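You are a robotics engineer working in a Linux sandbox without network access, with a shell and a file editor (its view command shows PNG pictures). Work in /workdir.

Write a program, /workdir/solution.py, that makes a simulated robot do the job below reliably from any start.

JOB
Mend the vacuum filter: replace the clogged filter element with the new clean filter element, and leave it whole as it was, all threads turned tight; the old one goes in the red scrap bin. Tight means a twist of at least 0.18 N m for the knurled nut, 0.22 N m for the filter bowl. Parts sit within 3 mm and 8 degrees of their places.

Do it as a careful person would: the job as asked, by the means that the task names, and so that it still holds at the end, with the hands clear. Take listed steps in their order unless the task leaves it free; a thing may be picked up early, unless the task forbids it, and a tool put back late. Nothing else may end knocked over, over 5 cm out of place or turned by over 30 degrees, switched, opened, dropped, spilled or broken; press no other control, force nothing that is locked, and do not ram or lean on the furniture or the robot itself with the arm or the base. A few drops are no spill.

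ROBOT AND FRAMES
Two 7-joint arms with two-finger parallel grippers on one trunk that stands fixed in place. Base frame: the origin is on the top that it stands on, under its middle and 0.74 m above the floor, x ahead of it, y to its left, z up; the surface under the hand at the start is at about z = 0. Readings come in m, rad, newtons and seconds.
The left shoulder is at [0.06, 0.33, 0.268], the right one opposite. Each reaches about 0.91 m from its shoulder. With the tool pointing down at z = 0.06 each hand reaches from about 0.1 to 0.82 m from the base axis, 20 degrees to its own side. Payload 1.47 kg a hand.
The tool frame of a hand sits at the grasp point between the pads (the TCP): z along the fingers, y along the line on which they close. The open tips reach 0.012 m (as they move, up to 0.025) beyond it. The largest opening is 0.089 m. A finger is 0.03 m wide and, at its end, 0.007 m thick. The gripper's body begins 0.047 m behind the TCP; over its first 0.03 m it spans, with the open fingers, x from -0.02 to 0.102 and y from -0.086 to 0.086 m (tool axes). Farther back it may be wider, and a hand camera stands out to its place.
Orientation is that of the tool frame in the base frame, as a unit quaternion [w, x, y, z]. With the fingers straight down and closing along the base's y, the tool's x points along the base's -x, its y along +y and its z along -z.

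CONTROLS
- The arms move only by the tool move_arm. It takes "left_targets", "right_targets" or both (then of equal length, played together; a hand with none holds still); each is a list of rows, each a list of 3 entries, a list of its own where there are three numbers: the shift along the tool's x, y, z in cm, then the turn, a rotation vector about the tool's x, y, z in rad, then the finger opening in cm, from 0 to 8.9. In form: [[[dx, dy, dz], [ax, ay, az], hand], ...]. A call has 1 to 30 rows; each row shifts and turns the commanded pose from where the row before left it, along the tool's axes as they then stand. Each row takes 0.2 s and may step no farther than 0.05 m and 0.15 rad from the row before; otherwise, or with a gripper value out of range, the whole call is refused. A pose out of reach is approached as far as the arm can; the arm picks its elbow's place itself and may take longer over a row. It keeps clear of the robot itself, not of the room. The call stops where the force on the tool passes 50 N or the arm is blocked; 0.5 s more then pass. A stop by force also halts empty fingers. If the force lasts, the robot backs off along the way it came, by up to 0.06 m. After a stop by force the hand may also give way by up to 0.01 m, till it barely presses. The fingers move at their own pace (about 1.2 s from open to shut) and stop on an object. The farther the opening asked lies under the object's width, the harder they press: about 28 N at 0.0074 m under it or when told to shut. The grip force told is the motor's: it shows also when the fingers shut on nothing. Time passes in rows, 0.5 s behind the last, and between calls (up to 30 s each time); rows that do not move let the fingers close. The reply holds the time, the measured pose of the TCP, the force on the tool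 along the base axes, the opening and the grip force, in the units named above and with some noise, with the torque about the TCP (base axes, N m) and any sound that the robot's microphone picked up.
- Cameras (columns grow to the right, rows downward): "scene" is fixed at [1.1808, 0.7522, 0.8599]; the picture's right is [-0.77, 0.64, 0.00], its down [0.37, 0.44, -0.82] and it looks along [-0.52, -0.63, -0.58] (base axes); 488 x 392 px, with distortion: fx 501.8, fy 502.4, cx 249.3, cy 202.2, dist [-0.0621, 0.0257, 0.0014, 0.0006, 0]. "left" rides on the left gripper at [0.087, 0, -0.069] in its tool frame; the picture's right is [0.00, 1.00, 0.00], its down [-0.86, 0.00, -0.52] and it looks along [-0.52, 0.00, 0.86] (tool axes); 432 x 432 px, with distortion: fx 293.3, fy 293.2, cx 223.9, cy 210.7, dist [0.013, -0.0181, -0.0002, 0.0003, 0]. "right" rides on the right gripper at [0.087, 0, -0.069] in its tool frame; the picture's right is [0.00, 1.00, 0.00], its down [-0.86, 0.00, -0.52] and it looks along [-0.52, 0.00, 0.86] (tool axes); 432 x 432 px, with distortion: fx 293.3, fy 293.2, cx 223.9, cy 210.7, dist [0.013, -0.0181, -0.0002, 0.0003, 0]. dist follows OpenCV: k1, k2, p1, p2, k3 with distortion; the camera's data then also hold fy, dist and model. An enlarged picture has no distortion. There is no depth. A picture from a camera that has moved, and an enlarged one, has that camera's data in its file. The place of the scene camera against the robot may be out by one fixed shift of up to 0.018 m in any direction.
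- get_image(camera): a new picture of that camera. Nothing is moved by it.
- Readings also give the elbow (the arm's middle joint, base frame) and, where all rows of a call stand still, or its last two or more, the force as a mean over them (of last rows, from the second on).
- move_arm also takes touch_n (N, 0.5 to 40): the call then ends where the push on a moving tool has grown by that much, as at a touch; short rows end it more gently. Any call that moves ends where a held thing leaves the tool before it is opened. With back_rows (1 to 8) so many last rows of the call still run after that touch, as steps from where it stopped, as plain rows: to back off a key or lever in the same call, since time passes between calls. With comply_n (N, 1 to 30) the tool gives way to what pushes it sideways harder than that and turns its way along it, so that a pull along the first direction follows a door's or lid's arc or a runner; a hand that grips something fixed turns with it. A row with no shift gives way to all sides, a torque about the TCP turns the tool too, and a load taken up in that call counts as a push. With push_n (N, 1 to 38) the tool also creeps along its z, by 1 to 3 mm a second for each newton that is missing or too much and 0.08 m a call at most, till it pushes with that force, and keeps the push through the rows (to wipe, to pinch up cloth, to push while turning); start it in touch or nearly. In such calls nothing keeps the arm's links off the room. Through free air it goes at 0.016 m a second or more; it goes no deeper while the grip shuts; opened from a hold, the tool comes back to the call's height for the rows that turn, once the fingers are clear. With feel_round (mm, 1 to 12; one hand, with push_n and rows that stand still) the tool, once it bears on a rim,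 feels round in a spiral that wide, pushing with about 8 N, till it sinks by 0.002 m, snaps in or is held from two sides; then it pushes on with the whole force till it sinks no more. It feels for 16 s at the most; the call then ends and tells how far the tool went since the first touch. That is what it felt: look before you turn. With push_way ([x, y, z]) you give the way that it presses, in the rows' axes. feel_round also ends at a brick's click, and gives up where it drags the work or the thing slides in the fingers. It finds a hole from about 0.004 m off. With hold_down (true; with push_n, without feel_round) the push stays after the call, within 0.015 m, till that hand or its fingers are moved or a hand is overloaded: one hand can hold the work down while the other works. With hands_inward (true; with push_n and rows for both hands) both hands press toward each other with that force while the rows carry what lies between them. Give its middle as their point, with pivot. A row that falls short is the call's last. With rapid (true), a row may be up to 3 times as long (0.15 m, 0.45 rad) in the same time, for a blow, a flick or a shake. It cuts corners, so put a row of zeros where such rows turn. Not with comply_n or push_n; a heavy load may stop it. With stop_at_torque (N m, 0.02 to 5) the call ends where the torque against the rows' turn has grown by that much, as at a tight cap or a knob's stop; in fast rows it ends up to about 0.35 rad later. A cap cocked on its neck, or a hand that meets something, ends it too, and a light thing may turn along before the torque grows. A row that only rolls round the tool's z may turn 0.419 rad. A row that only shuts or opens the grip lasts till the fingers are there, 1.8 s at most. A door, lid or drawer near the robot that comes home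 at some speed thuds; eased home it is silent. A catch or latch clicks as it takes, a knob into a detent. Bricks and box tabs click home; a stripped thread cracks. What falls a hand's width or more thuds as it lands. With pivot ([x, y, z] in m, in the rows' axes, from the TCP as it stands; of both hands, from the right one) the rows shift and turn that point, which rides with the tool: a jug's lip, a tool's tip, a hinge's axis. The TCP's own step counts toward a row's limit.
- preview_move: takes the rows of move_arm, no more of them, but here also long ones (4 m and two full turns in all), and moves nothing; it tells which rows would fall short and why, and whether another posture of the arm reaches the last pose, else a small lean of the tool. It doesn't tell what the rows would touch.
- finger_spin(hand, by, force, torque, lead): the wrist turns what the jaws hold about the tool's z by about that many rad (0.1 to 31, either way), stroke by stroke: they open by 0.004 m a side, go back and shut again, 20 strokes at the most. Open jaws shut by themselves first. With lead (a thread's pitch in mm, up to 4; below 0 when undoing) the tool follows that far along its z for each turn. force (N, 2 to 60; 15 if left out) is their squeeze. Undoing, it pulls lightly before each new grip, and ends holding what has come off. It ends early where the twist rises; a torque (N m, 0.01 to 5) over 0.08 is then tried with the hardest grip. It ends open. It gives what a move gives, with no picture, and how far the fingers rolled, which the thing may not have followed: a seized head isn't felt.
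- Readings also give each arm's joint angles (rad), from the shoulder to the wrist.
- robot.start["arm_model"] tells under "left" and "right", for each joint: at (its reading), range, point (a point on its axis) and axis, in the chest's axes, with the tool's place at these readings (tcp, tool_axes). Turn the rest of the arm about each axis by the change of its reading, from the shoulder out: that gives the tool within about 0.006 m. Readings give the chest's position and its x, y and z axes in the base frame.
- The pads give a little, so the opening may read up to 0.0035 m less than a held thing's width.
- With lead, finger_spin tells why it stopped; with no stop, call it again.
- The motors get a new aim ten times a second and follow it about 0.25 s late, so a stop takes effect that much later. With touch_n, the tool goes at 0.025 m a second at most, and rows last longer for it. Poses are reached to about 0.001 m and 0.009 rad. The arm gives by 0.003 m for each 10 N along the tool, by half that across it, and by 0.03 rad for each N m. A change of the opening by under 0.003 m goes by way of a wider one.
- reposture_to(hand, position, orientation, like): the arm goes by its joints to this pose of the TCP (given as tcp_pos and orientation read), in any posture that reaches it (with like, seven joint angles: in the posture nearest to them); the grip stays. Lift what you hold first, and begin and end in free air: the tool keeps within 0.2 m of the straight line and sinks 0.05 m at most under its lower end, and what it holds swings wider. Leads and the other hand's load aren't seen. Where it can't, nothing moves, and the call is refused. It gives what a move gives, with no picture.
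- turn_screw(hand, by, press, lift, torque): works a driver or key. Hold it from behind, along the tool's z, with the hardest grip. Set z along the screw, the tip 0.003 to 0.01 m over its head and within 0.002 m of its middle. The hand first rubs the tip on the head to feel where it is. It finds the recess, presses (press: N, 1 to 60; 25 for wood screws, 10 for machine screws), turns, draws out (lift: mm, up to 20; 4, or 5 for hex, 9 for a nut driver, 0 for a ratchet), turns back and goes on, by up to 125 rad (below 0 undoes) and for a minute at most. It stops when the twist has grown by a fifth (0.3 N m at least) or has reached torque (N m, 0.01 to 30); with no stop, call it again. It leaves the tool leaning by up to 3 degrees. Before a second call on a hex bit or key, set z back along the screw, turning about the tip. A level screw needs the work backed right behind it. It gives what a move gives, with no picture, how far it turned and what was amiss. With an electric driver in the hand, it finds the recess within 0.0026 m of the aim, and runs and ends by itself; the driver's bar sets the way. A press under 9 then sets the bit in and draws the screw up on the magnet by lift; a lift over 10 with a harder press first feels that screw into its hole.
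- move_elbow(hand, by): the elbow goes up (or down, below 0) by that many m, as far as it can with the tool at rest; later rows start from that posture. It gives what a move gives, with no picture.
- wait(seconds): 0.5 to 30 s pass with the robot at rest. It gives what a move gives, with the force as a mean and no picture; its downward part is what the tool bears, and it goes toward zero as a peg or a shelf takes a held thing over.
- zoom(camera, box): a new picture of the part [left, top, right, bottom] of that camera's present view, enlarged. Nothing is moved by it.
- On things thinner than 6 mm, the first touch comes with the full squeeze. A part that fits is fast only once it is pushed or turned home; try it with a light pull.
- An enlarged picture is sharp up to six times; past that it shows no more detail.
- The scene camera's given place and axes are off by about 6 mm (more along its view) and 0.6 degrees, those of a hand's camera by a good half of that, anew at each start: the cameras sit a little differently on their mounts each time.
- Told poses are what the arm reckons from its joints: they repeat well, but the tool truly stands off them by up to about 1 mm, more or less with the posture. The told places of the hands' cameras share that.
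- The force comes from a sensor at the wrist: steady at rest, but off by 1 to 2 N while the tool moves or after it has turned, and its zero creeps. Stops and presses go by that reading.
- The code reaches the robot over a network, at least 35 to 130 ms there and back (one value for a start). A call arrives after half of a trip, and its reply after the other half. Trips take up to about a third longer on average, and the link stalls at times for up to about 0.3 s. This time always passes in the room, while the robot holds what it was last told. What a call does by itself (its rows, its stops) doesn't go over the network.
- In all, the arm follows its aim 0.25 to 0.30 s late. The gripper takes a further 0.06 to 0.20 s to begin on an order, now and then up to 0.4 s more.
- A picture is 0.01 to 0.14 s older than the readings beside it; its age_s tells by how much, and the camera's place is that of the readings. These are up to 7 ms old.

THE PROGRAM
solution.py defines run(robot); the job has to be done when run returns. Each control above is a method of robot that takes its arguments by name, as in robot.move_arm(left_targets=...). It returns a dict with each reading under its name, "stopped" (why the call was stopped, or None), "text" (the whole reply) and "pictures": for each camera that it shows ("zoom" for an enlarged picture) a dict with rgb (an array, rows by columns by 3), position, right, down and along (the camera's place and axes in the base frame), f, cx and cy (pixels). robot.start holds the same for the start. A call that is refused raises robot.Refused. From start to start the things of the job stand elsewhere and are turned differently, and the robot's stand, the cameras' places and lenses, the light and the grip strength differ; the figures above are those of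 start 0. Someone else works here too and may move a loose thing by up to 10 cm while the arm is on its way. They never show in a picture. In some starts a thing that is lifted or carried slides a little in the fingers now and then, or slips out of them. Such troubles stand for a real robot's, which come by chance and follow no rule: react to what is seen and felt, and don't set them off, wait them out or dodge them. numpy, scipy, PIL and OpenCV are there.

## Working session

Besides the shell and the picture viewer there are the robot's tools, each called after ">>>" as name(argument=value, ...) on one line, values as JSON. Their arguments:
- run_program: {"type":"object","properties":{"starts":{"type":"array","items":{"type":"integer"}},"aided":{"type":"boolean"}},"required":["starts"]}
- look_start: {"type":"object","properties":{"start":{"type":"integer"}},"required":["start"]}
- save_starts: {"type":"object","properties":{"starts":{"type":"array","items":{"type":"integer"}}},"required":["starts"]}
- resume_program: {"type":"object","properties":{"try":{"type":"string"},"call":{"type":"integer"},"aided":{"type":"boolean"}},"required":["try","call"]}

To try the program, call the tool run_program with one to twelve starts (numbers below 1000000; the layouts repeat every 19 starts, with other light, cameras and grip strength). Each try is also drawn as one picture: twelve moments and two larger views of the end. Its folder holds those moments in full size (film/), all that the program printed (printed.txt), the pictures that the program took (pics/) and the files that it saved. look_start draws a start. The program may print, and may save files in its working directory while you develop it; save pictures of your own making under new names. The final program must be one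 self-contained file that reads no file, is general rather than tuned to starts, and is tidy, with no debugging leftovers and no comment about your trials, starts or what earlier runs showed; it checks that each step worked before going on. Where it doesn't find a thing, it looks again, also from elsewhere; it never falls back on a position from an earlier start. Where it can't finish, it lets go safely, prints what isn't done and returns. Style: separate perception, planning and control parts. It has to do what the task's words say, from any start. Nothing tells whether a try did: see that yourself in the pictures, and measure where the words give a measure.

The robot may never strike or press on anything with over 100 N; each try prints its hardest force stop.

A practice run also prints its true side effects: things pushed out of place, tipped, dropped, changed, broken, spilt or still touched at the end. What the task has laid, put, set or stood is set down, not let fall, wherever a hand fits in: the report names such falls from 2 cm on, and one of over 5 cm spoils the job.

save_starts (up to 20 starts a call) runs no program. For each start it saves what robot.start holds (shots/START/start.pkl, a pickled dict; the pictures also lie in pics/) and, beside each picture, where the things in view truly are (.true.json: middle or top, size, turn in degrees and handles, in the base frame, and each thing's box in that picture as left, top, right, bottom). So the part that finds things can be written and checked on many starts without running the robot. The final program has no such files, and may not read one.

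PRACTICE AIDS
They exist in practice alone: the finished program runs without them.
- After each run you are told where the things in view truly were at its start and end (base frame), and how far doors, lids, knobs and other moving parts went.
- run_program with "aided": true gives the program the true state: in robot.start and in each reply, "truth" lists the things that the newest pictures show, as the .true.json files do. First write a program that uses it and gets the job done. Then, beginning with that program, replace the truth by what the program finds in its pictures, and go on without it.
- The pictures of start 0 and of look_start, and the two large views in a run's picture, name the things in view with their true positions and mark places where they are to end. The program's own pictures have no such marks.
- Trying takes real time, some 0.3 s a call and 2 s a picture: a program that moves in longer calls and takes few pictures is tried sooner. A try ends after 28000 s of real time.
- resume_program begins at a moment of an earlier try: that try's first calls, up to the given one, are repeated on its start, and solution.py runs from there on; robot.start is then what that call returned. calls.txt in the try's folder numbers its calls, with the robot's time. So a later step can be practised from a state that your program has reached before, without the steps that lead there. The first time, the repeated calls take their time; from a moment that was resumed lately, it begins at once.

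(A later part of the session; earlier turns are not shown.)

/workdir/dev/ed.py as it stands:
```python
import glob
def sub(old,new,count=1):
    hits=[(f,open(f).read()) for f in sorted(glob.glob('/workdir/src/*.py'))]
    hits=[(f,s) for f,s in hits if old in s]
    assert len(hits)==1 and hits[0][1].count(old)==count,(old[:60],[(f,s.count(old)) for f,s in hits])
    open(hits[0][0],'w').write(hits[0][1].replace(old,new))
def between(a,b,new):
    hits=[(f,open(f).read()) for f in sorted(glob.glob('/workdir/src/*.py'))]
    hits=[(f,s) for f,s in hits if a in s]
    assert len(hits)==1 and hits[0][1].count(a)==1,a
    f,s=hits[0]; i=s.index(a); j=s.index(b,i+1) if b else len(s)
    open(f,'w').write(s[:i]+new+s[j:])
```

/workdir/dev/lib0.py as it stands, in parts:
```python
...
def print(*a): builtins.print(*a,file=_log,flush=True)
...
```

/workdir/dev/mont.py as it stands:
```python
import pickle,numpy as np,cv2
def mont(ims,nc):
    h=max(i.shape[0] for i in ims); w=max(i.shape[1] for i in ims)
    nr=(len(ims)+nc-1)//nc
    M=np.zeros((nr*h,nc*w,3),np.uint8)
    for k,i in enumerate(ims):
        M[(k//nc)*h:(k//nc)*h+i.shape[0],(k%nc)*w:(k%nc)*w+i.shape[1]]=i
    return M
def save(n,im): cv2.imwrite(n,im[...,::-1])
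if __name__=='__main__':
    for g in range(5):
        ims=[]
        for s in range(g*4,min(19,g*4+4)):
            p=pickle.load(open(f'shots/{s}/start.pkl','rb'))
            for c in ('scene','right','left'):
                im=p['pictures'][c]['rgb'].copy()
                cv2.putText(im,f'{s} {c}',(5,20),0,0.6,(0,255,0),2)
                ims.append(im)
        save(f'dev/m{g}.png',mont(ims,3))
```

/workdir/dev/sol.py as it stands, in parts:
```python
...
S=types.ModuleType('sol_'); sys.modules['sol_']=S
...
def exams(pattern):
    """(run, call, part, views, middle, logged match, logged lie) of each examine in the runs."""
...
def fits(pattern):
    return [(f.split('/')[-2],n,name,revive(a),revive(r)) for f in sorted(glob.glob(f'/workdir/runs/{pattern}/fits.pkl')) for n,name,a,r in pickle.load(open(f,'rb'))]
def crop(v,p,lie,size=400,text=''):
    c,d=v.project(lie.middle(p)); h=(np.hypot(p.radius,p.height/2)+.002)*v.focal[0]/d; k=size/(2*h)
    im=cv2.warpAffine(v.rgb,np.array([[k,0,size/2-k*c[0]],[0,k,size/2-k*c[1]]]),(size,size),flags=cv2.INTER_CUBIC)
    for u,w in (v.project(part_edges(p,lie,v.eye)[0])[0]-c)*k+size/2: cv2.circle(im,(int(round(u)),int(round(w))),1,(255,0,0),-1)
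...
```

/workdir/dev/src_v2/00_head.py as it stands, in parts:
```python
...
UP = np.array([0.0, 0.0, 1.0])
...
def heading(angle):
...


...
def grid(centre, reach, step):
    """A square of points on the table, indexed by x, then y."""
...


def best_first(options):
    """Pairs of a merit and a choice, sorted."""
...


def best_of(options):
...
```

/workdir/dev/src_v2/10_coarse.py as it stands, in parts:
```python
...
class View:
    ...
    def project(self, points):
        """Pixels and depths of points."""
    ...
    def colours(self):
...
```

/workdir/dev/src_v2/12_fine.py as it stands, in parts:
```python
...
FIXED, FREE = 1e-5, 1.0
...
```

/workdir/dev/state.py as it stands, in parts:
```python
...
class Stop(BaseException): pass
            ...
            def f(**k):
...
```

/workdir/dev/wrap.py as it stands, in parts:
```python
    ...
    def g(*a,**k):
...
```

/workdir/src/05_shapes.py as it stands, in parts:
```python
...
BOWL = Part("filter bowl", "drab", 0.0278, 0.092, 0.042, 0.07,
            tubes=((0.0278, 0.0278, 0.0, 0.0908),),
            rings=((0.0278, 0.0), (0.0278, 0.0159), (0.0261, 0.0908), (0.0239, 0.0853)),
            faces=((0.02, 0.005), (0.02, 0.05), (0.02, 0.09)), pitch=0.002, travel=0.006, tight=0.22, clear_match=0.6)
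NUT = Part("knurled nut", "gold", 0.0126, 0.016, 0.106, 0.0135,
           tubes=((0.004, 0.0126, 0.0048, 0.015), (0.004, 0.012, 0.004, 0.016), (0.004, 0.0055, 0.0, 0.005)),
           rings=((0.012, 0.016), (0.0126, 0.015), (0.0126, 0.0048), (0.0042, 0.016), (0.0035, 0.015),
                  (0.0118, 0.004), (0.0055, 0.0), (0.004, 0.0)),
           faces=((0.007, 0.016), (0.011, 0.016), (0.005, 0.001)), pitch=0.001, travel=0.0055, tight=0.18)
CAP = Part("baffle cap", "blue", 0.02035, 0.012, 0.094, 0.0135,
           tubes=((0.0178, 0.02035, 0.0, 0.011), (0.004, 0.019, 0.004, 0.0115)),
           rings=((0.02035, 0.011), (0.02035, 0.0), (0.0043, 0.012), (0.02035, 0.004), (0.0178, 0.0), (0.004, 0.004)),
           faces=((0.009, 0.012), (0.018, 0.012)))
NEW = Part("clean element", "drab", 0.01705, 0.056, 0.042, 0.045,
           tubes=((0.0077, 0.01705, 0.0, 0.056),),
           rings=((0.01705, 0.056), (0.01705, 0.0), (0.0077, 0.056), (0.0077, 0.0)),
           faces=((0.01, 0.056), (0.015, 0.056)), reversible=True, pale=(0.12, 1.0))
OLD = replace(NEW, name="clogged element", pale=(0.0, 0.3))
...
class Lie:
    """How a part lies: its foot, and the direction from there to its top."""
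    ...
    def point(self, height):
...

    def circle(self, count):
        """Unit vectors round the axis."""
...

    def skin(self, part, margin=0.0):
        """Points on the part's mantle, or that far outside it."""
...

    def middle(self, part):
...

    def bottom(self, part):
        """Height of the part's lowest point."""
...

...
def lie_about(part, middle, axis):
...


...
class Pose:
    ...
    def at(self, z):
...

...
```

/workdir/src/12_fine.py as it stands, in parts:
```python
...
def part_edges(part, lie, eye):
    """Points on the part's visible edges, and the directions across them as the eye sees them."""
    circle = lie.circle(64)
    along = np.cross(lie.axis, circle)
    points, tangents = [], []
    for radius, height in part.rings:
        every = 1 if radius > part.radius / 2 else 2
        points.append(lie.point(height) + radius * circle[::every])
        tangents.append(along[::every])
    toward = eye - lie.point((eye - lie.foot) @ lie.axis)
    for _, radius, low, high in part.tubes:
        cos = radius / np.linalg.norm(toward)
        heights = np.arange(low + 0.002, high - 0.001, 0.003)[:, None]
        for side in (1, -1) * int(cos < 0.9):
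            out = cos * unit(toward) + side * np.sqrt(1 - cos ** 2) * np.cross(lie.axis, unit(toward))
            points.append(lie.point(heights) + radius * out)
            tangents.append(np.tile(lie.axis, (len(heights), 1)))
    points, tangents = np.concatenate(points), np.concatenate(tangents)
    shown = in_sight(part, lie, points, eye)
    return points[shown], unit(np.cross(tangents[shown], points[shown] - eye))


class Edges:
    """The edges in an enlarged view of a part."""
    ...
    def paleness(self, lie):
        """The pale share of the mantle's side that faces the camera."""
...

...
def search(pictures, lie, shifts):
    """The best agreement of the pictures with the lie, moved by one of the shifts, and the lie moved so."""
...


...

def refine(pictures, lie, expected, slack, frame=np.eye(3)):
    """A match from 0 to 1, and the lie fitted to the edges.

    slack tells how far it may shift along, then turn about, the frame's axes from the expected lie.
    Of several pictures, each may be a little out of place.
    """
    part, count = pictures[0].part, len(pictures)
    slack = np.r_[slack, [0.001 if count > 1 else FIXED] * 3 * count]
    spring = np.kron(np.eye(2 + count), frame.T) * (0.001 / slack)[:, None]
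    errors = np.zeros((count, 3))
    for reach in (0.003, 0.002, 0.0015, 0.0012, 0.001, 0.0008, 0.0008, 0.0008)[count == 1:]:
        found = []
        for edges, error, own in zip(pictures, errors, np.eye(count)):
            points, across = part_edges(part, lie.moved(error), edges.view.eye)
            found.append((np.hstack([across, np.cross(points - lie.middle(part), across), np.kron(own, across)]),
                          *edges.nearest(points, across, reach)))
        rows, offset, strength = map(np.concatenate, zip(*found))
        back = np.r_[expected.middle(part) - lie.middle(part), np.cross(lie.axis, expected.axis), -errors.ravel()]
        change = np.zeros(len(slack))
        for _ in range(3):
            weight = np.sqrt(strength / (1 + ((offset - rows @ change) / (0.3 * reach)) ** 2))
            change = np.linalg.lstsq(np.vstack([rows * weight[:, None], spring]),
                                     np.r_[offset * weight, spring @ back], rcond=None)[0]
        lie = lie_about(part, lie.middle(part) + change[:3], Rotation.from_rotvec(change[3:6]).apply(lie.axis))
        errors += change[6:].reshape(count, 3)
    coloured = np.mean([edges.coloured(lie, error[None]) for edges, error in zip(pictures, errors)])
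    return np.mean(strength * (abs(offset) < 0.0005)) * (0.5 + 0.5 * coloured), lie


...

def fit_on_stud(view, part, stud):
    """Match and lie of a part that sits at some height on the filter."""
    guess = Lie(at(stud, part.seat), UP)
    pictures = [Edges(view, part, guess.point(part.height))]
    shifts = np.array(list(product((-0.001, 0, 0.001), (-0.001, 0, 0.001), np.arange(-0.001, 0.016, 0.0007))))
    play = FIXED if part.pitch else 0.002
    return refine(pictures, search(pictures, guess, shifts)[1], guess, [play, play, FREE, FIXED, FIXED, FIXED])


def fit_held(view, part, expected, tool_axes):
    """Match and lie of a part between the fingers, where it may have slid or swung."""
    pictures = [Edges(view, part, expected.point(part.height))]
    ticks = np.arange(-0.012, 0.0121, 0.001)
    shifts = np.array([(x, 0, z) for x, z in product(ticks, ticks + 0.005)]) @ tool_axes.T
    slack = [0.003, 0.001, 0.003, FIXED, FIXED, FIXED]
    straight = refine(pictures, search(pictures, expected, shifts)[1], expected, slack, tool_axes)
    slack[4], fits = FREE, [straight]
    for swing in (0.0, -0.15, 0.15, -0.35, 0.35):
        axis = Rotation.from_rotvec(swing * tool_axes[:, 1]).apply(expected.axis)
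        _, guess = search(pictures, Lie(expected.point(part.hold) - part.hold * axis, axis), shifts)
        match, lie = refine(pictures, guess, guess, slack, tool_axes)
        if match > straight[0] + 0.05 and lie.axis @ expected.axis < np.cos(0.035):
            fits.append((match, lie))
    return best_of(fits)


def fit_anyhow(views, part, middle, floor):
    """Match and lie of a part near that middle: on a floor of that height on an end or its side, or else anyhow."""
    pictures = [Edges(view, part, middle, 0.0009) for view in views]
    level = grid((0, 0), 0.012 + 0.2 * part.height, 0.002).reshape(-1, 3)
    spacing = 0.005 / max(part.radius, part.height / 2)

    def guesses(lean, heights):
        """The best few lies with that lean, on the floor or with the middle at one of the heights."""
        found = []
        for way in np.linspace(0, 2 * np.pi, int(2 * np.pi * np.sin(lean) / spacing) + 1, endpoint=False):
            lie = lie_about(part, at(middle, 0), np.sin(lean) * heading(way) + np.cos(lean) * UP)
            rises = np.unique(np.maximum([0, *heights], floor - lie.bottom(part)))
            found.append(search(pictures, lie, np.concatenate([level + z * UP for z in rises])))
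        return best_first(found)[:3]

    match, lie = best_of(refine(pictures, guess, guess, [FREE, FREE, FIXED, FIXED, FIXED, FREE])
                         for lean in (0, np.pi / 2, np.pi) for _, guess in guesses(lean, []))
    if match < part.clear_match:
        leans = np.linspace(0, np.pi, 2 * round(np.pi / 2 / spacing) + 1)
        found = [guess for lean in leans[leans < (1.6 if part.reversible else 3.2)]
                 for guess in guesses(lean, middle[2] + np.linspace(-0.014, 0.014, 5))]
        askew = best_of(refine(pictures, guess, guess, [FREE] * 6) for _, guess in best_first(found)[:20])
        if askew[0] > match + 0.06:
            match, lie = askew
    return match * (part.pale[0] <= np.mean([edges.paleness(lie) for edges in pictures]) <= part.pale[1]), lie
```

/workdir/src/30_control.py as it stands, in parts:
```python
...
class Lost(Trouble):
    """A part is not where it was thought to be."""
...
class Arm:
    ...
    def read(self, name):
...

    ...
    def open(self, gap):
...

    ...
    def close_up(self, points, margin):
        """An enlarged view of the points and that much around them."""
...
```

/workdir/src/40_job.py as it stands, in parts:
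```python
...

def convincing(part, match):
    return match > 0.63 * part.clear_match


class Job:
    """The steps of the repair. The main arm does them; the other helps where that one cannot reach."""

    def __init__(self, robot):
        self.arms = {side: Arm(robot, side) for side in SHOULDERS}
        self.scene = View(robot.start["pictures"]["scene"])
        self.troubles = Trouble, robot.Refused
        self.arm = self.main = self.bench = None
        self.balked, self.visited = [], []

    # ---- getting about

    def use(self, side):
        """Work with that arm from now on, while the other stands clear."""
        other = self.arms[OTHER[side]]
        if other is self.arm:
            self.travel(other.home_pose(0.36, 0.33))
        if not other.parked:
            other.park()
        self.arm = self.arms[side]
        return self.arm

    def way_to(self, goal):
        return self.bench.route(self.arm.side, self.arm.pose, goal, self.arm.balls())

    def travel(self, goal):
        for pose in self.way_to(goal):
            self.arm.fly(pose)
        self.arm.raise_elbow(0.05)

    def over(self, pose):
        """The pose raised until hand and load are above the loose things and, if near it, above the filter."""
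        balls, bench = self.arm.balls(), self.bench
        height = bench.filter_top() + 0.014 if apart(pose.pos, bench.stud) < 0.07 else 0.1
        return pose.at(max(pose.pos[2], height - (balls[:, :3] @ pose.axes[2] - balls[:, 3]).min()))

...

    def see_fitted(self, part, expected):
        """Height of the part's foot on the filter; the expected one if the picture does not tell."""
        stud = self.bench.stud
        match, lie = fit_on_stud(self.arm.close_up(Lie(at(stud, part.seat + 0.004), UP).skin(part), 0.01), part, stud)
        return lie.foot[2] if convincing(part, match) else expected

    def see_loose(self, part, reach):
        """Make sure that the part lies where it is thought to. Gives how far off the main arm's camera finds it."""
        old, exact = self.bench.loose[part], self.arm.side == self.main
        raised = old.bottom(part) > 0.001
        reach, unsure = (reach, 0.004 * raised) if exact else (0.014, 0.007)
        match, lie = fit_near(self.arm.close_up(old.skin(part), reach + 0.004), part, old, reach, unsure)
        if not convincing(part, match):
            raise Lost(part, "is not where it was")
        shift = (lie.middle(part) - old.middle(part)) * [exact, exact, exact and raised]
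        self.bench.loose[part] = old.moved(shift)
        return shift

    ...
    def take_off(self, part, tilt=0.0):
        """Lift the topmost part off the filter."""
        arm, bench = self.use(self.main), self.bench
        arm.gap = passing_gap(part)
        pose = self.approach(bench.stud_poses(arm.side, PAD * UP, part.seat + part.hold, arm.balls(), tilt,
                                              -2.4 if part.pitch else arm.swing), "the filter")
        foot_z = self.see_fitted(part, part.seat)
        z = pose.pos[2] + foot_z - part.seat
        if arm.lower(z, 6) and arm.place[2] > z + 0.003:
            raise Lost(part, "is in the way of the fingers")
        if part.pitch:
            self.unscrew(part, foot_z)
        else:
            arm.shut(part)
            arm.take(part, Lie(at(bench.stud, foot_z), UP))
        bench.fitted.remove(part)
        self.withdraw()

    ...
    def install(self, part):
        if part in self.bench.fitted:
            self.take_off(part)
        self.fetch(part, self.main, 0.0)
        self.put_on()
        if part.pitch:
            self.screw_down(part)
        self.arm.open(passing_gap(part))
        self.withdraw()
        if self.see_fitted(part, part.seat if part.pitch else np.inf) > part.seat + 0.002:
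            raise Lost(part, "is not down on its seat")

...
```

View /workdir/dev/m.png

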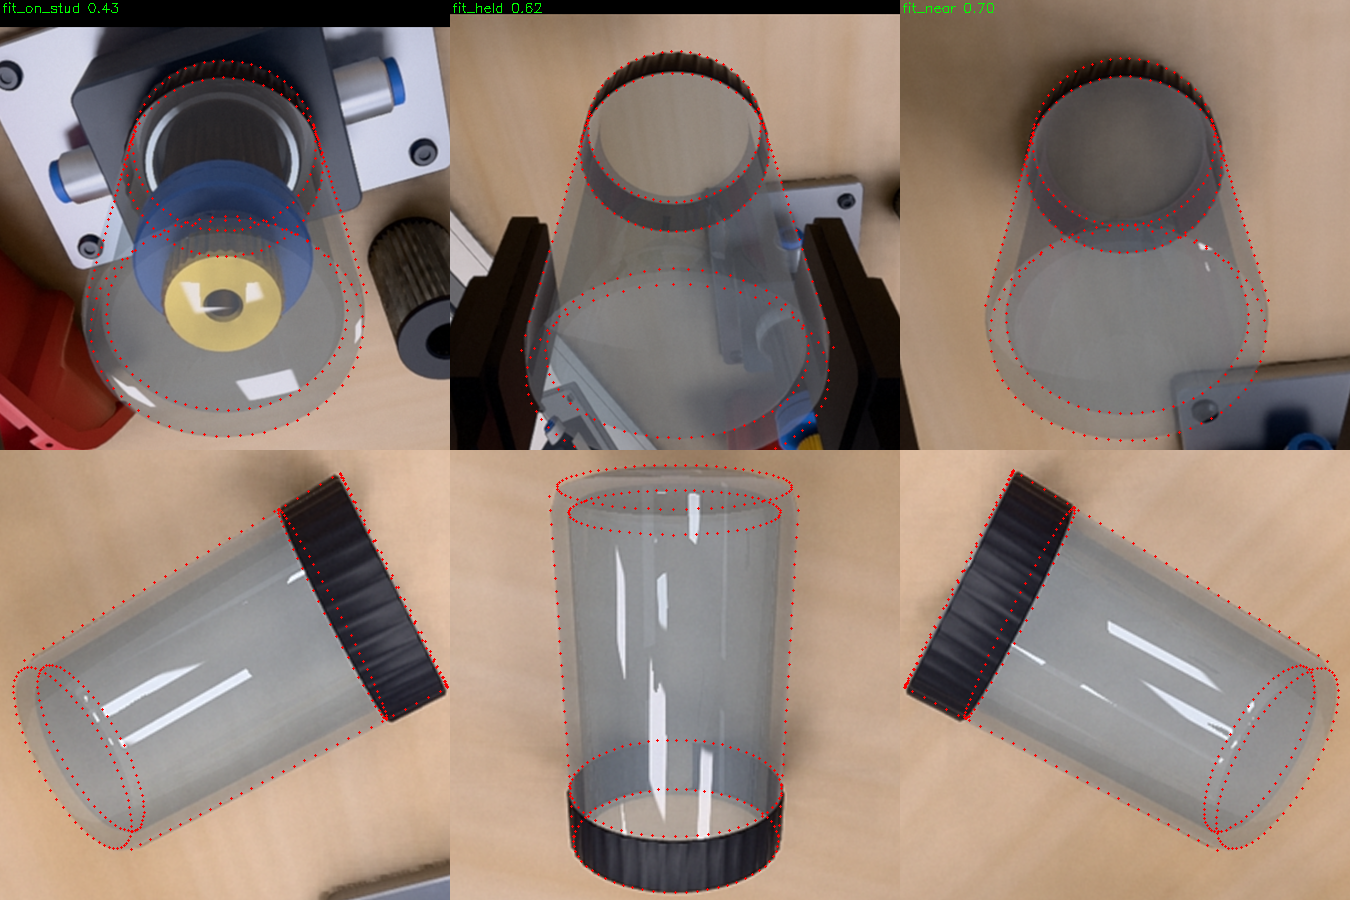

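```bash
cd /workdir/dev; cat > e3.py <<'E'
from ed import *
sub('tubes=((0.0278, 0.0278, 0.0, 0.0908),),','tubes=((0.025, 0.0278, 0.0, 0.0159), (0.0275, 0.0275, 0.016, 0.09), (0.0245, 0.0245, 0.016, 0.085)),')
between('def fit_anyhow(',None,'''def convincing(part, match):
    return match > 0.63 * part.clear_match


def fit_anyhow(views, part, middle, floor):
    """Match and lie of a part near that middle: on a floor of that height on an end or its side, or else anyhow."""
    size = max(part.radius, part.height / 2)
    step = 0.001 + 0.065 * size
    pictures = [Edges(view, part, middle, 0.45 * step) for view in views]
    level = grid((0, 0), 0.012 + 0.2 * part.height, step).reshape(-1, 3)
    spacing = 2.2 * step / size

    def guesses(lean, heights):
        """The best few lies with that lean, on the floor or with the middle at one of the heights."""
        found = []
        for way in np.linspace(0, 2 * np.pi, int(2 * np.pi * np.sin(lean) / spacing) + 1, endpoint=False):
            lie = lie_about(part, at(middle, 0), np.sin(lean) * heading(way) + np.cos(lean) * UP)
            rises = np.unique(np.maximum([0, *heights], floor - lie.bottom(part)))
            found.append(search(pictures, lie, np.concatenate([level + z * UP for z in rises])))
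        return best_first(found)[:3]

    def evidence(fit):
        """Edges found less edges missed: of two lies that match alike, the one that explains more is right."""
        return (fit[0] - 0.63 * part.clear_match) * sum(len(part_edges(part, fit[1], view.eye)[0]) for view in views)

    def best_fit(found, slack):
        return max((refine(pictures, guess, guess, slack, 1.5 * step) for _, guess in found), key=evidence)

    match, lie = best_fit([guess for lean in (0, np.pi / 2, np.pi) for guess in guesses(lean, [])],
                          [FREE, FREE, FIXED, FIXED, FIXED, FREE])
    if match < part.clear_match:
        leans = np.linspace(0, np.pi, 2 * round(np.pi / 2 / spacing) + 1)
        found = [guess for lean in leans[leans < (1.6 if part.reversible else 3.2)]
                 for guess in guesses(lean, middle[2] + np.linspace(-0.014, 0.014, 5))]
        askew = best_fit(best_first(found)[:16], [FREE] * 6)
        if askew[0] > match + 0.06:
            match, lie = askew
    return match * (part.pale[0] <= np.mean([edges.paleness(lie) for edges in pictures]) <= part.pale[1]), lie
''')
s=open('/workdir/src/40_job.py').read().replace('''def convincing(part, match):
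    return match > 0.63 * part.clear_match


''',''); open('/workdir/src/40_job.py','w').write(s)
sub('def refine(pictures, lie, expected, slack, frame=np.eye(3)):','def refine(pictures, lie, expected, slack, first_reach=0.002, frame=np.eye(3)):')
sub('for reach in (0.003, 0.002, 0.0015, 0.0012, 0.001, 0.0008, 0.0008, 0.0008)[count == 1:]:','for reach in [*np.geomspace(first_reach, 0.0008, 4 + count), 0.0008, 0.0008]:')
sub('expected, slack, tool_axes)','expected, slack, frame=tool_axes)')
sub('guess, guess, slack, tool_axes)','guess, guess, slack, frame=tool_axes)')
E
python3 e3.py; cat > t18.py <<'E'
from sol import *
E=[e for e in exams(sys.argv[1]) if eval(sys.argv[2])]
_r=S.refine; got=[]
def rf(*a,**k): r=_r(*a,**k); got.append(r); return r
S.refine=rf
def one(i):
    e=E[i]; t=time.time(); got.clear(); p=e[2]
    m,l=S.fit_anyhow(e[3],p,e[4],0.0)
    ev=lambda f:(f[0]-.63*p.clear_match)*sum(len(part_edges(p,f[1],v.eye)[0]) for v in e[3])
    rv=max([g for g in got if g[1].axis@l.axis<-0.8],key=ev,default=(0,l))
    return f'{i} {e[0]} {e[1]} {p.name[:9]} old {e[5]:.2f} new {m:.2f} ev {ev((m,l)):.0f} rev {rv[0]:.2f} {ev(rv):.0f} ax {np.round(l.axis,2)} dot {l.axis@e[6].axis:.2f} d {1e3*np.linalg.norm(l.middle(p)-e[6].middle(p)):.1f} t {time.time()-t:.0f}'
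from multiprocessing import Pool
for r in Pool(2).map(one,range(len(E)),1): print(r)
E
time python3 t18.py '02[2-7]*' 'e[2] in (NUT,CAP,BOWL)'
```

```text
0 022_start140 139 knurled n old 0.87 new 0.83 ev 251 rev 0.83 236 ax [ 0.    0.4  -0.92] dot 1.00 d 0.7 t 7
1 026_start100 79 filter bo old 0.59 new 0.57 ev 185 rev 0.37 -9 ax [-0.29 -0.96 -0.  ] dot 1.00 d 0.2 t 10
2 026_start100 149 knurled n old 0.84 new 0.86 ev 279 rev 0.84 245 ax [ 0. -0. -1.] dot -1.00 d 0.2 t 1
3 026_start100 187 baffle ca old 0.33 new 0.32 ev -95 rev 0.00 -253 ax [ 0.28 -0.84  0.46] dot 0.99 d 7.8 t 8
4 026_start100 193 baffle ca old 0.98 new 0.89 ev 202 rev 0.58 54 ax [0. 0. 1.] dot 1.00 d 0.1 t 6
5 026_start100 397 baffle ca old 0.95 new 0.89 ev 277 rev 0.84 179 ax [ 0. -0. -1.] dot 1.00 d 0.2 t 1
6 026_start100 418 baffle ca old 0.64 new 0.58 ev 44 rev 0.48 -15 ax [-0.32 -0.95 -0.  ] dot 1.00 d 0.1 t 4
7 026_start100 438 baffle ca old 0.61 new 0.58 ev 44 rev 0.57 38 ax [-0.31 -0.95 -0.  ] dot 1.00 d 0.2 t 5
8 026_start100 444 baffle ca old 0.40 new 0.30 ev -122 rev 0.31 -128 ax [-0.2  -0.98  0.  ] dot 0.99 d 4.9 t 3
9 026_start100 465 baffle ca old 0.63 new 0.58 ev 48 rev 0.57 36 ax [-0.32 -0.95 -0.  ] dot 1.00 d 0.1 t 5
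10 026_start114 147 knurled n old 0.33 new 0.22 ev -139 rev 0.06 -236 ax [-0.68  0.45  0.58] dot 0.98 d 26.3 t 5
11 026_start114 152 knurled n old 0.19 new 0.18 ev -231 rev 0.19 -232 ax [ 0.05 -1.   -0.  ] dot -1.00 d 6.8 t 8
12 026_start114 188 knurled n old 0.32 new 0.22 ev -136 rev 0.21 -151 ax [-0.55  0.28  0.78] dot 0.93 d 3.3 t 6
13 026_start114 193 knurled n old 0.20 new 0.17 ev -239 rev 0.19 -223 ax [ 0.09 -1.    0.  ] dot -0.93 d 4.6 t 9
14 027_start190 136 knurled n old 0.66 new 0.75 ev 181 rev 0.45 -38 ax [ 0.72  0.69 -0.  ] dot -1.00 d 5.2 t 6
15 027_start190 154 knurled n old 0.70 new 0.80 ev 214 rev 0.62 82 ax [ 0.73  0.69 -0.  ] dot -1.00 d 4.0 t 6
16 027_start195 288 filter bo old 0.21 new 0.22 ev -143 rev 0.20 -150 ax [-0. -0. -1.] dot -1.00 d 1.7 t 22
17 027_start195 294 filter bo old 0.19 new 0.21 ev -151 rev 0.23 -127 ax [ 0.  0. -1.] dot -1.00 d 3.6 t 18
18 027_start195 301 filter bo old 0.53 new 0.52 ev 141 rev 0.35 -25 ax [-0.72  0.69 -0.  ] dot 1.00 d 0.1 t 15
19 027_start195 309 filter bo old 0.54 new 0.55 ev 171 rev 0.35 -24 ax [-0.72  0.69 -0.  ] dot 1.00 d 0.1 t 10
20 027_start195 336 filter bo old 0.60 new 0.55 ev 177 rev 0.40 20 ax [0.97 0.23 0.  ] dot 1.00 d 0.1 t 10
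21 027_start195 358 filter bo old 0.70 new 0.69 ev 305 rev 0.46 76 ax [-0.  0.  1.] dot 1.00 d 0.1 t 2
22 027_start196 159 baffle ca old 0.95 new 0.88 ev 269 rev 0.83 173 ax [ 0. -0. -1.] dot 1.00 d 0.2 t 1
23 027_start196 218 baffle ca old 0.78 new 0.84 ev 203 rev 0.48 -14 ax [0.64 0.77 0.  ] dot 1.00 d 0.1 t 1
24 027_start196 249 baffle ca old 0.92 new 0.89 ev 204 rev 0.57 44 ax [ 0. -0.  1.] dot 1.00 d 0.0 t 1
25 027_start196 300 knurled n old 0.89 new 0.85 ev 269 rev 0.84 238 ax [ 0. -0. -1.] dot 1.00 d 0.1 t 1
26 027_start201 194 baffle ca old 0.92 new 0.85 ev 186 rev 0.64 95 ax [ 0. -0.  1.] dot 1.00 d 0.1 t 1
real	1m27.071s
user	2m50.217s
sys	0m0.869s
```

```bash
cd /workdir/dev; cat > t19.py <<'E'
from sol import *
E=[e for e in exams('02[2-7]*') if e[2] in (NUT,CAP,BOWL)]
ims=[]
for i,flip in ((6,1),(23,0),(15,1),(2,1)):
    e=E[i]; p=e[2]; l=e[6]
    if flip: c=0.01 if p is NUT and i==15 else p.height/2; l=Lie(l.point(2*c),-l.axis)
    for v in e[3]:
        pics=[Edges(v,p,l.middle(p))]; g=search(pics,l,grid((0,0),.004,.0005).reshape(-1,3))[1]
        m,f=refine(pics,g,g,[FREE,FREE,0.003,0.05,0.05,FREE]); ims.append(crop(v,p,f,300,f'{m:.2f} {np.round((f.middle(p)-l.middle(p))*1e3,1)} {np.round(f.axis,2)}'))
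save('m.png',mont(ims,6))
E
python3 t19.py
```

```text
(no output)
```

View /workdir/dev/m.png

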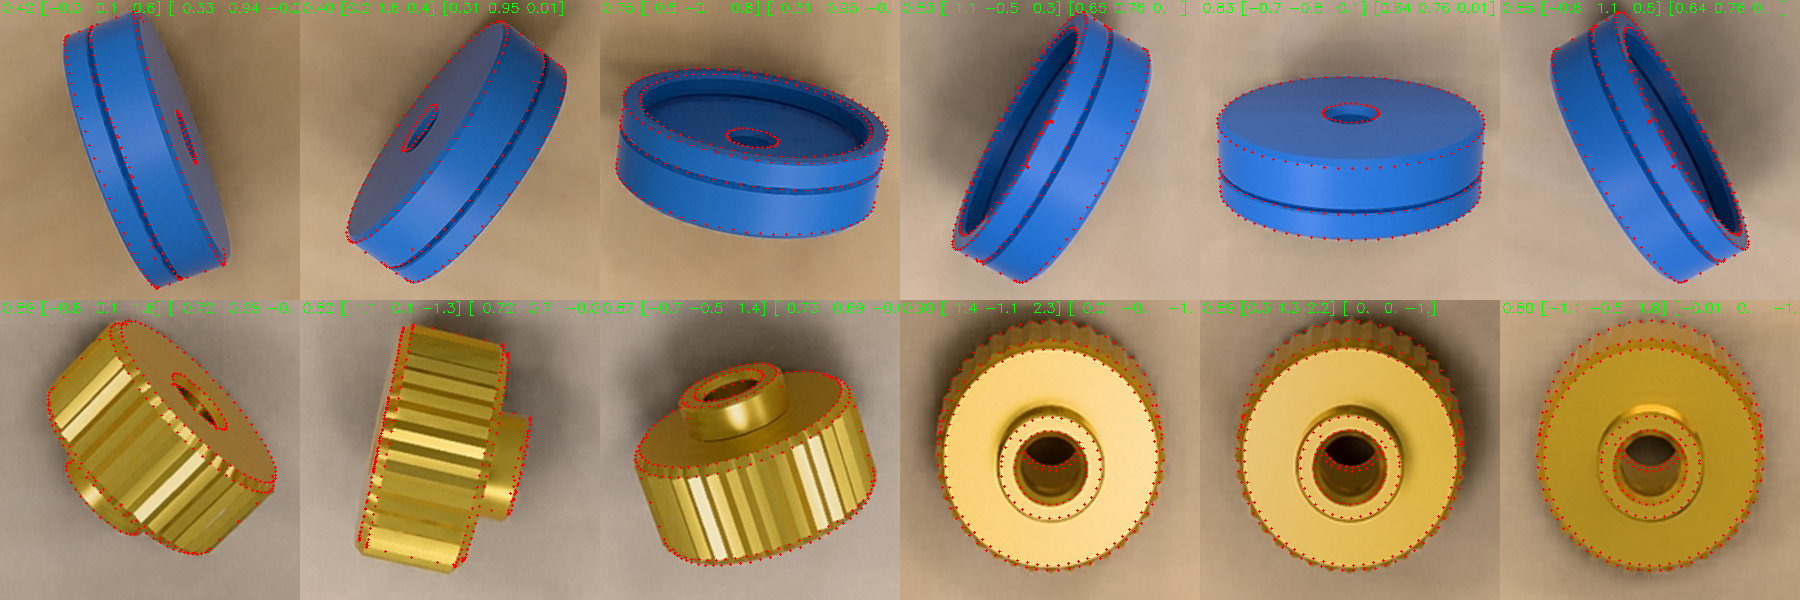

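```bash
cd /workdir/dev; cat > e4.py <<'E'
from ed import *
sub('(0.004, 0.0055, 0.0, 0.005))','(0.004, 0.006, 0.0, 0.005))')
sub('(0.0118, 0.004), (0.0055, 0.0), (0.004, 0.0)),','(0.0118, 0.004), (0.006, 0.004), (0.0058, 0.0), (0.004, 0.0)),')
sub('''rings=((0.02035, 0.011), (0.02035, 0.0), (0.0043, 0.012), (0.02035, 0.004), (0.0178, 0.0), (0.004, 0.004)),
           faces=((0.009, 0.012), (0.018, 0.012)))''','''rings=((0.02035, 0.011), (0.02035, 0.0), (0.0043, 0.012), (0.02035, 0.004),
                  (0.0178, 0.0), (0.0178, 0.004), (0.004, 0.004)),
           faces=((0.009, 0.012), (0.018, 0.012), (0.018, 0.002)))''')
sub('every = 1 if radius > part.radius / 2 else 2','every = 1 if radius > 0.455 * part.radius else 2')
sub('* (0.5 + 0.5 * coloured), lie','* min(0.5 + 0.7 * coloured, 1), lie')
E
python3 e4.py; python3 t18.py '02[2-7]*' 'e[2] in (NUT,CAP) and e[5]>0.35'; cat > t20.py <<'E'
from sol import *
from collections import defaultdict
def one(run):
    out=[]
    for r,n,name,a,(m0,l0) in fits(run):
        m,l=getattr(S,name)(*a); p=a[1]
        out.append((name,p.name,m0,m,1e3*(l.foot-l0.foot),np.arccos(min(1,abs(l.axis@l0.axis))),r,n))
    return out
from multiprocessing import Pool
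D=defaultdict(list)
for o in Pool(2).map(one,[f.split('/')[-2] for f in glob.glob(f'/workdir/runs/{sys.argv[1]}/fits.pkl')],1):
    for x in o: D[x[:2]].append(x[2:])
for k,v in sorted(D.items()):
    m0,m,d,a=(np.array([x[i] for x in v]) for i in range(4)); w=v[np.linalg.norm(d,axis=1).argmax()]
    print(k[0],k[1],len(v),f'old {m0.min():.2f}/{np.median(m0):.2f} new {m.min():.2f}/{np.median(m):.2f} dxy {np.median(np.hypot(*d.T[:2])):.2f}/{np.hypot(*d.T[:2]).max():.2f} dz {np.median(d[:,2]):.2f}/{abs(d[:,2]).max():.2f} ang {a.max():.2f}',w[4][-3:],w[5])
E
time python3 t20.py '027*'
```

```text
0 022_start140 139 knurled n old 0.87 new 0.84 ev 326 rev 0.83 236 ax [ 0.    0.4  -0.92] dot 1.00 d 0.7 t 8
1 026_start100 149 knurled n old 0.84 new 0.86 ev 357 rev 0.84 245 ax [ 0. -0. -1.] dot -1.00 d 0.1 t 1
2 026_start100 193 baffle ca old 0.98 new 0.89 ev 202 rev 0.47 -32 ax [0. 0. 1.] dot 1.00 d 0.1 t 8
3 026_start100 397 baffle ca old 0.95 new 0.88 ev 312 rev 0.84 179 ax [ 0.  0. -1.] dot 1.00 d 0.2 t 1
4 026_start100 418 baffle ca old 0.64 new 0.65 ev 86 rev 0.62 77 ax [ 0.32  0.95 -0.  ] dot -1.00 d 0.8 t 7
5 026_start100 438 baffle ca old 0.61 new 0.69 ev 109 rev 0.62 77 ax [ 0.32  0.95 -0.  ] dot -1.00 d 0.9 t 4
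6 026_start100 444 baffle ca old 0.40 new 0.32 ev -117 rev 0.37 -99 ax [-0.39 -0.92  0.  ] dot 0.99 d 4.4 t 4
7 026_start100 465 baffle ca old 0.63 new 0.69 ev 111 rev 0.63 80 ax [ 0.32  0.95 -0.  ] dot -1.00 d 0.9 t 6
8 027_start190 136 knurled n old 0.66 new 0.89 ev 320 rev 0.49 -15 ax [ 0.72  0.69 -0.  ] dot -1.00 d 5.2 t 1
9 027_start190 154 knurled n old 0.70 new 0.86 ev 289 rev 0.61 90 ax [ 0.73  0.69 -0.  ] dot -1.00 d 4.0 t 1
10 027_start196 159 baffle ca old 0.95 new 0.87 ev 307 rev 0.83 173 ax [ 0. -0. -1.] dot 1.00 d 0.2 t 1
11 027_start196 218 baffle ca old 0.78 new 0.85 ev 226 rev 0.49 -10 ax [0.64 0.76 0.  ] dot 1.00 d 0.1 t 1
12 027_start196 249 baffle ca old 0.92 new 0.89 ev 204 rev 0.50 -4 ax [ 0. -0.  1.] dot 1.00 d 0.0 t 1
13 027_start196 300 knurled n old 0.89 new 0.85 ev 341 rev 0.84 238 ax [ 0. -0. -1.] dot 1.00 d 0.0 t 1
14 027_start201 194 baffle ca old 0.92 new 0.85 ev 186 rev 0.57 52 ax [ 0. -0.  1.] dot 1.00 d 0.1 t 1
fit_anyhow baffle cap 4 old 0.78/0.92 new 0.85/0.86 dxy 0.05/0.16 dz 0.00/0.00 ang 0.00 196 163
fit_anyhow clean element 7 old 0.84/0.87 new 0.80/0.83 dxy 0.00/0.01 dz 0.00/56.00 ang 0.00 191 41
fit_anyhow clogged element 2 old 0.94/0.95 new 0.90/0.91 dxy 0.00/0.00 dz 28.00/56.00 ang 0.00 208 170
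fit_anyhow knurled nut 3 old 0.66/0.70 new 0.85/0.86 dxy 19.97/20.63 dz 0.00/2.02 ang 0.04 190 142
fit_held baffle cap 24 old 0.56/0.85 new 0.65/0.85 dxy 0.08/2.06 dz 0.09/3.92 ang 0.05 196 238
fit_held clean element 13 old 0.65/0.76 new 0.61/0.76 dxy 0.02/6.79 dz 0.01/2.50 ang 0.08 192 182
fit_held clogged element 7 old 0.70/0.84 new 0.71/0.84 dxy 0.02/0.03 dz 0.01/0.02 ang 0.00 208 161
fit_held filter bowl 12 old 0.57/0.67 new 0.59/0.64 dxy 0.13/0.34 dz 0.04/0.50 ang 0.00 196 78
fit_held knurled nut 14 old 0.78/0.92 new 0.84/0.92 dxy 0.07/0.13 dz 0.04/0.10 ang 0.00 191 129
fit_near baffle cap 20 old 0.12/0.92 new 0.11/0.90 dxy 0.01/0.71 dz 0.00/0.00 ang 0.00 201 182
fit_near clean element 14 old 0.77/0.90 new 0.77/0.90 dxy 0.01/0.07 dz 0.00/0.00 ang 0.00 208 221
fit_near clogged element 3 old 0.10/0.87 new 0.10/0.72 dxy 0.02/6.37 dz -0.03/1.32 ang 0.00 208 176
fit_near filter bowl 10 old 0.59/0.70 new 0.57/0.68 dxy 0.06/0.10 dz 0.00/0.00 ang 0.00 199 326
fit_near knurled nut 61 old 0.70/0.83 new 0.58/0.83 dxy 0.05/1.21 dz 0.01/0.26 ang 0.01 190 147
fit_on_stud baffle cap 14 old 0.89/0.93 new 0.85/0.89 dxy 0.04/0.07 dz 0.05/0.08 ang 0.00 191 135
fit_on_stud clean element 7 old 0.76/0.80 new 0.74/0.81 dxy 0.04/0.42 dz -0.04/0.44 ang 0.00 192 187
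fit_on_stud clogged element 7 old 0.66/0.82 new 0.59/0.82 dxy 0.01/0.22 dz -0.01/0.45 ang 0.00 196 167
fit_on_stud filter bowl 60 old 0.26/0.55 new 0.30/0.59 dxy 0.00/0.00 dz 0.02/1.22 ang 0.00 199 57
fit_on_stud knurled nut 97 old 0.61/0.94 new 0.57/0.94 dxy 0.00/0.00 dz -0.04/0.16 ang 0.00 191 115
real	0m42.874s
user	1m15.912s
sys	0m3.161s
```

```bash
cd /workdir/dev; cat > t21.py <<'E'
from sol import *
E=[e for e in exams('026_start100') if e[1]==418][0]
for v in E[3]:
    l=Lie(E[6].point(.012),-E[6].axis); px=v.project(l.point(.012)+.012*l.circle(8))[0].astype(int); print(v.rgb[px[:,1],px[:,0]].mean(0),v.rgb[5:30,5:30].mean((0,1)),v.colours['blue'][px[:,1],px[:,0]].mean())
ims=[]
for r,n,name,a,(m0,l0) in fits('027*'):
    if name=='fit_held' and a[1] is NEW:
        m,l=fit_held(*a); print(r[-3:],n,f'{m0:.2f} {m:.2f}',np.round((l0.foot-a[2].foot)@a[3]*1e3,1),np.round((l.foot-a[2].foot)@a[3]*1e3,1),np.round(l.axis@a[3],2),np.round(a[2].foot*1e3))
        if r[-3:] in('192','190','191'): ims.append(crop(a[0],NEW,a[2],450,f'{r} {n}'))
save('m.png',mont(ims[:4],4))
E
python3 t21.py
```

```text
[ 91.875  90.375 108.75 ] [195.31  167.851 135.445] 0.0
[ 77.25  82.25 109.  ] [196.488 165.032 126.462] 0.25
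[ 42.875 104.75  180.375] [184.758 154.8   118.752] 1.0
190 212 0.80 0.79 [-0.6 -0.2  0.5] [-0.6 -0.2  0.5] [-0.01  0.   -1.  ] [580. -41. 128.]
191 170 0.70 0.71 [-0.6 -0.4  1.2] [-0.6 -0.4  1.2] [ 0. -0. -1.] [581. -38. 127.]
192 179 0.78 0.79 [-0.9  0.   0.7] [-0.9  0.   0.7] [ 0. -0. -1.] [289. 181. 126.]
192 182 0.67 0.61 [-3.  -0.7  0.3] [ 3.8  0.3 -2.1] [ 0.  0. -1.] [290. 180.  47.]
192 184 0.65 0.65 [-0.5 -0.7 -1.1] [-0.5 -0.7 -1.2] [ 0.08 -0.   -1.  ] [288. 179.  40.]
196 192 0.77 0.76 [-0.8  0.3  1.1] [-0.8  0.3  1.1] [ 0. -0. -1.] [580. -40. 126.]
199 171 0.85 0.85 [-1.1  0.3  1.2] [-1.1  0.2  1.2] [-0.01 -0.   -1.  ] [227. -43. 127.]
199 174 0.69 0.68 [ 0.1  0.4 -0.4] [ 0.1  0.4 -0.4] [-0.01  0.   -1.  ] [226. -43.  47.]
199 176 0.77 0.77 [-1.3  0.2 -0.6] [-1.3  0.1 -0.5] [-0.01  0.   -1.  ] [224. -43.  40.]
201 167 0.87 0.86 [-1.6  0.1  1.1] [-1.6  0.1  1.1] [-0.  0. -1.] [297.  29. 125.]
201 170 0.76 0.76 [ 0.9  0.  -0.1] [ 0.8  0.  -0.1] [-0.  0. -1.] [296.  28.  46.]
201 172 0.72 0.73 [-2.5  0.3  0. ] [-2.5  0.3  0. ] [-0. -0. -1.] [296.  29.  40.]
208 227 0.76 0.77 [-1.  -0.4  1.7] [-1.  -0.4  1.7] [-0.01  0.   -1.  ] [580. -39. 129.]
```

View /workdir/dev/m.png

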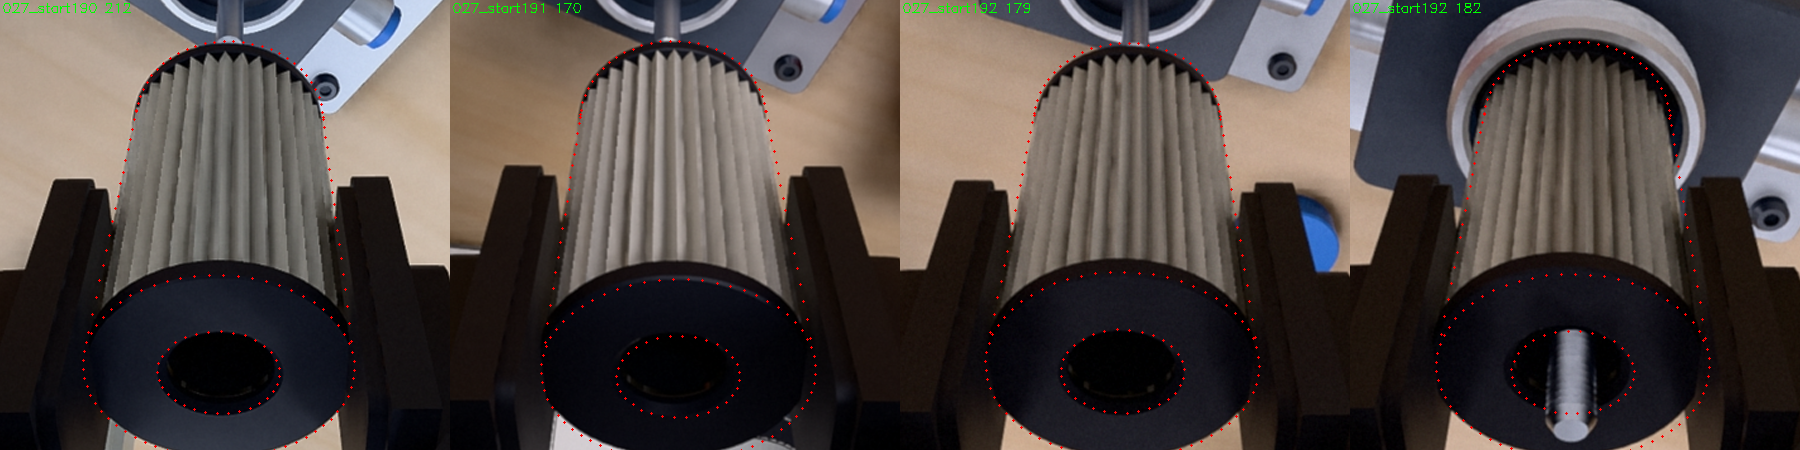

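```bash
cd /workdir/dev; python3 - <<'E'
from ed import *
sub('* min(0.5 + 0.7 * coloured, 1), lie','* min(0.5 + 1.2 * coloured, 1), lie')
E
cat > t21.py <<'E'
from sol import *
F=[f for f in fits('027*') if f[3][1] in (NEW,OLD) and f[4][0]>.5 and (f[2]=='fit_held' and f[3][2].foot[2]>.08 or f[2]=='fit_on_stud')]
def one(x):
    rp,t,both=x; P=replace(NEW,tubes=((0.0077,rp,0,0.056),(0.0077,0.01705,0,t),(0.0077,0.01705,.056-t,.056)),rings=NEW.rings+((0.01705,.056-t),(0.01705,t))[:both])
    H=[];Z=[]
    for r,n,name,a,_ in F:
        m,l=getattr(S,name)(a[0],P,*a[2:])
        if name=='fit_held': H.append([m,*((l.foot-a[2].foot)@a[3]*1e3)])
        else: Z.append([m,l.foot[2]*1e3-42])
    return x,np.mean(H,0).round(2),np.std(H,0).round(2),np.mean(Z,0).round(2),np.std(Z,0).round(2)
from multiprocessing import Pool
for r in Pool(2).map(one,[(0.01705,.002,0)]+list(product((0.0161,0.0164,0.0167),(0.002,0.0025,0.003),(2,)))): print(*r)
E
python3 t21.py
```

```text
(0.01705, 0.002, 0) [ 0.81 -1.24 -0.05  1.17] [0.07 0.77 0.38 1.3 ] [ 0.79 -0.23] [0.07 1.4 ]
(0.0161, 0.002, 2) [ 0.7  -1.51 -0.07 -0.3 ] [0.02 5.16 0.37 1.87] [0.69 0.08] [0.03 0.65]
(0.0161, 0.0025, 2) [ 0.72 -1.97 -0.06  0.  ] [0.05 5.04 0.37 1.89] [ 0.7  -0.18] [0.04 0.71]
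(0.0161, 0.003, 2) [ 0.75 -1.77 -0.06  0.86] [0.05 2.49 0.37 0.66] [ 0.7  -0.32] [0.05 0.76]
(0.0164, 0.002, 2) [ 0.75 -0.11 -0.05  0.42] [0.05 0.79 0.37 1.28] [0.74 0.18] [0.03 0.63]
(0.0164, 0.0025, 2) [ 0.75 -0.58 -0.05  0.7 ] [0.05 0.72 0.37 1.17] [ 0.74 -0.07] [0.04 0.68]
(0.0164, 0.003, 2) [ 0.77 -1.08 -0.07  1.02] [0.06 0.43 0.38 1.1 ] [ 0.74 -0.17] [0.05 0.7 ]
(0.0167, 0.002, 2) [ 0.77 -0.92 -0.06  0.3 ] [0.04 2.95 0.37 0.78] [0.78 0.04] [0.04 0.49]
(0.0167, 0.0025, 2) [ 0.78 -0.74 -0.04  0.83] [0.06 0.72 0.39 1.24] [0.77 0.37] [0.07 1.8 ]
(0.0167, 0.003, 2) [ 0.81 -1.14 -0.05  1.05] [0.05 0.54 0.41 1.2 ] [0.77 0.32] [0.07 1.87]
```

```bash
cd /workdir/dev; cat > e5.py <<'E'
from ed import *
between('def fit_on_stud(','def convincing(','''def likelier(expected, other):
    """Of two fits the expected one, unless the other matches clearly better."""
    return other if other[0] > expected[0] + 0.05 else expected


def fit_on_stud(view, part, stud, height):
    """Match and lie of a part that sits on the filter, likely with its foot at about that height."""
    guess = Lie(at(stud, height), UP)
    pictures = [Edges(view, part, guess.point(part.height))]
    shifts = np.array(list(product((-0.001, 0, 0.001), (-0.001, 0, 0.001), part.seat - height + np.arange(-0.001, 0.016, 0.0007))))
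    play = FIXED if part.pitch else 0.002
    return likelier(*(refine(pictures, start, guess, [play, play, FREE, FIXED, FIXED, FIXED])
                      for start in (guess, search(pictures, guess, shifts)[1])))


def fit_held(view, part, expected, tool_axes):
    """Match and lie of a part between the fingers, where it may have slid or swung."""
    pictures = [Edges(view, part, expected.point(part.height))]
    ticks = np.arange(-0.012, 0.0121, 0.001)
    shifts = np.array([(x, 0, z) for x, z in product(ticks, ticks + 0.005)]) @ tool_axes.T

    def fit(guess, slide, swing):
        return refine(pictures, guess, guess, [slide, 0.001, slide, FIXED, swing, FIXED], frame=tool_axes)

    straight = likelier(fit(expected, 0.001, FIXED), fit(search(pictures, expected, shifts)[1], 0.003, FIXED))
    swung = [straight]
    for angle in (0.0, -0.15, 0.15, -0.35, 0.35):
        axis = Rotation.from_rotvec(angle * tool_axes[:, 1]).apply(expected.axis)
        match, lie = fit(search(pictures, Lie(expected.point(part.hold) - part.hold * axis, axis), shifts)[1], 0.003, FREE)
        if lie.axis @ expected.axis < np.cos(0.035):
            swung.append((match, lie))
    return likelier(straight, best_of(swung))


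''')
between('        askew = best_fit(best_first','    return match * (part.pale','''        match, lie = likelier((match, lie), best_fit(best_first(found)[:16], [FREE] * 6))
''')
between('    def see_fitted(','    def see_loose(','''    def see_fitted(self, part, expected):
        """Height of the part's foot on the filter; the expected one if the picture does not tell."""
        stud = self.bench.stud
        view = self.arm.close_up(Lie(at(stud, part.seat + 0.004), UP).skin(part), 0.01)
        match, lie = fit_on_stud(view, part, stud, expected)
        if convincing(part, match):
            return lie.foot[2]
        if part in (BOWL, OLD):     # the clear bowl and the dark element hardly stand out from the filter
            return expected
        raise Lost(part, "is not on the filter", stud)

''')
sub('self.see_fitted(part, part.seat if part.pitch else np.inf)','self.see_fitted(part, part.seat)')
E
python3 e5.py; sed -i 's/m,l=getattr(S,name)(a\[0\],P,\*a\[2:\])/m,l=getattr(S,name)(a[0],P,*a[2:],*([.042] if len(a)==3 else []))/; s/(0.0161,0.0164,0.0167),(0.002,0.0025,0.003),(2,)/(0.0165,0.0168,0.01705),(0.0025,0.003),(1,2)/' t21.py; python3 t21.py
```

```text
(0.01705, 0.002, 0) [ 0.81 -1.06 -0.04  0.98] [0.07 0.96 0.38 1.46] [ 0.79 -0.27] [0.07 1.39]
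(0.0165, 0.0025, 1) [ 0.8  -0.69 -0.05  0.77] [0.05 0.77 0.41 1.3 ] [ 0.79 -0.08] [0.04 0.55]
(0.0165, 0.0025, 2) [ 0.77 -0.52 -0.04  0.64] [0.05 0.82 0.38 1.37] [ 0.76 -0.07] [0.04 0.64]
(0.0165, 0.003, 1) [ 0.8  -0.84 -0.04  0.77] [0.06 0.71 0.39 1.3 ] [ 0.78 -0.29] [0.05 0.61]
(0.0165, 0.003, 2) [ 0.79 -0.92 -0.05  0.81] [0.05 0.71 0.38 1.36] [ 0.75 -0.16] [0.05 0.64]
(0.0168, 0.0025, 1) [ 0.82 -0.79 -0.05  0.84] [0.06 0.81 0.39 1.36] [ 0.82 -0.29] [0.05 0.34]
(0.0168, 0.0025, 2) [ 0.78 -0.65 -0.05  0.74] [0.06 0.87 0.39 1.4 ] [0.77 0.23] [0.07 1.65]
(0.0168, 0.003, 1) [ 0.82 -0.9  -0.04  0.83] [0.07 0.77 0.38 1.36] [ 0.82 -0.46] [0.04 0.33]
(0.0168, 0.003, 2) [ 0.82 -0.97 -0.04  0.85] [0.06 0.77 0.39 1.38] [0.77 0.18] [0.08 1.71]
(0.01705, 0.0025, 1) [ 0.82 -0.97 -0.05  0.97] [0.06 0.93 0.38 1.42] [ 0.83 -0.65] [0.05 0.34]
(0.01705, 0.0025, 2) [ 0.8  -0.91 -0.05  0.94] [0.06 0.98 0.39 1.44] [ 0.78 -0.11] [0.08 1.57]
(0.01705, 0.003, 1) [ 0.82 -1.06 -0.05  0.95] [0.06 0.89 0.38 1.43] [ 0.84 -0.88] [0.04 0.32]
(0.01705, 0.003, 2) [ 0.82 -1.1  -0.05  0.97] [0.06 0.85 0.39 1.42] [ 0.77 -0.19] [0.09 1.67]
```

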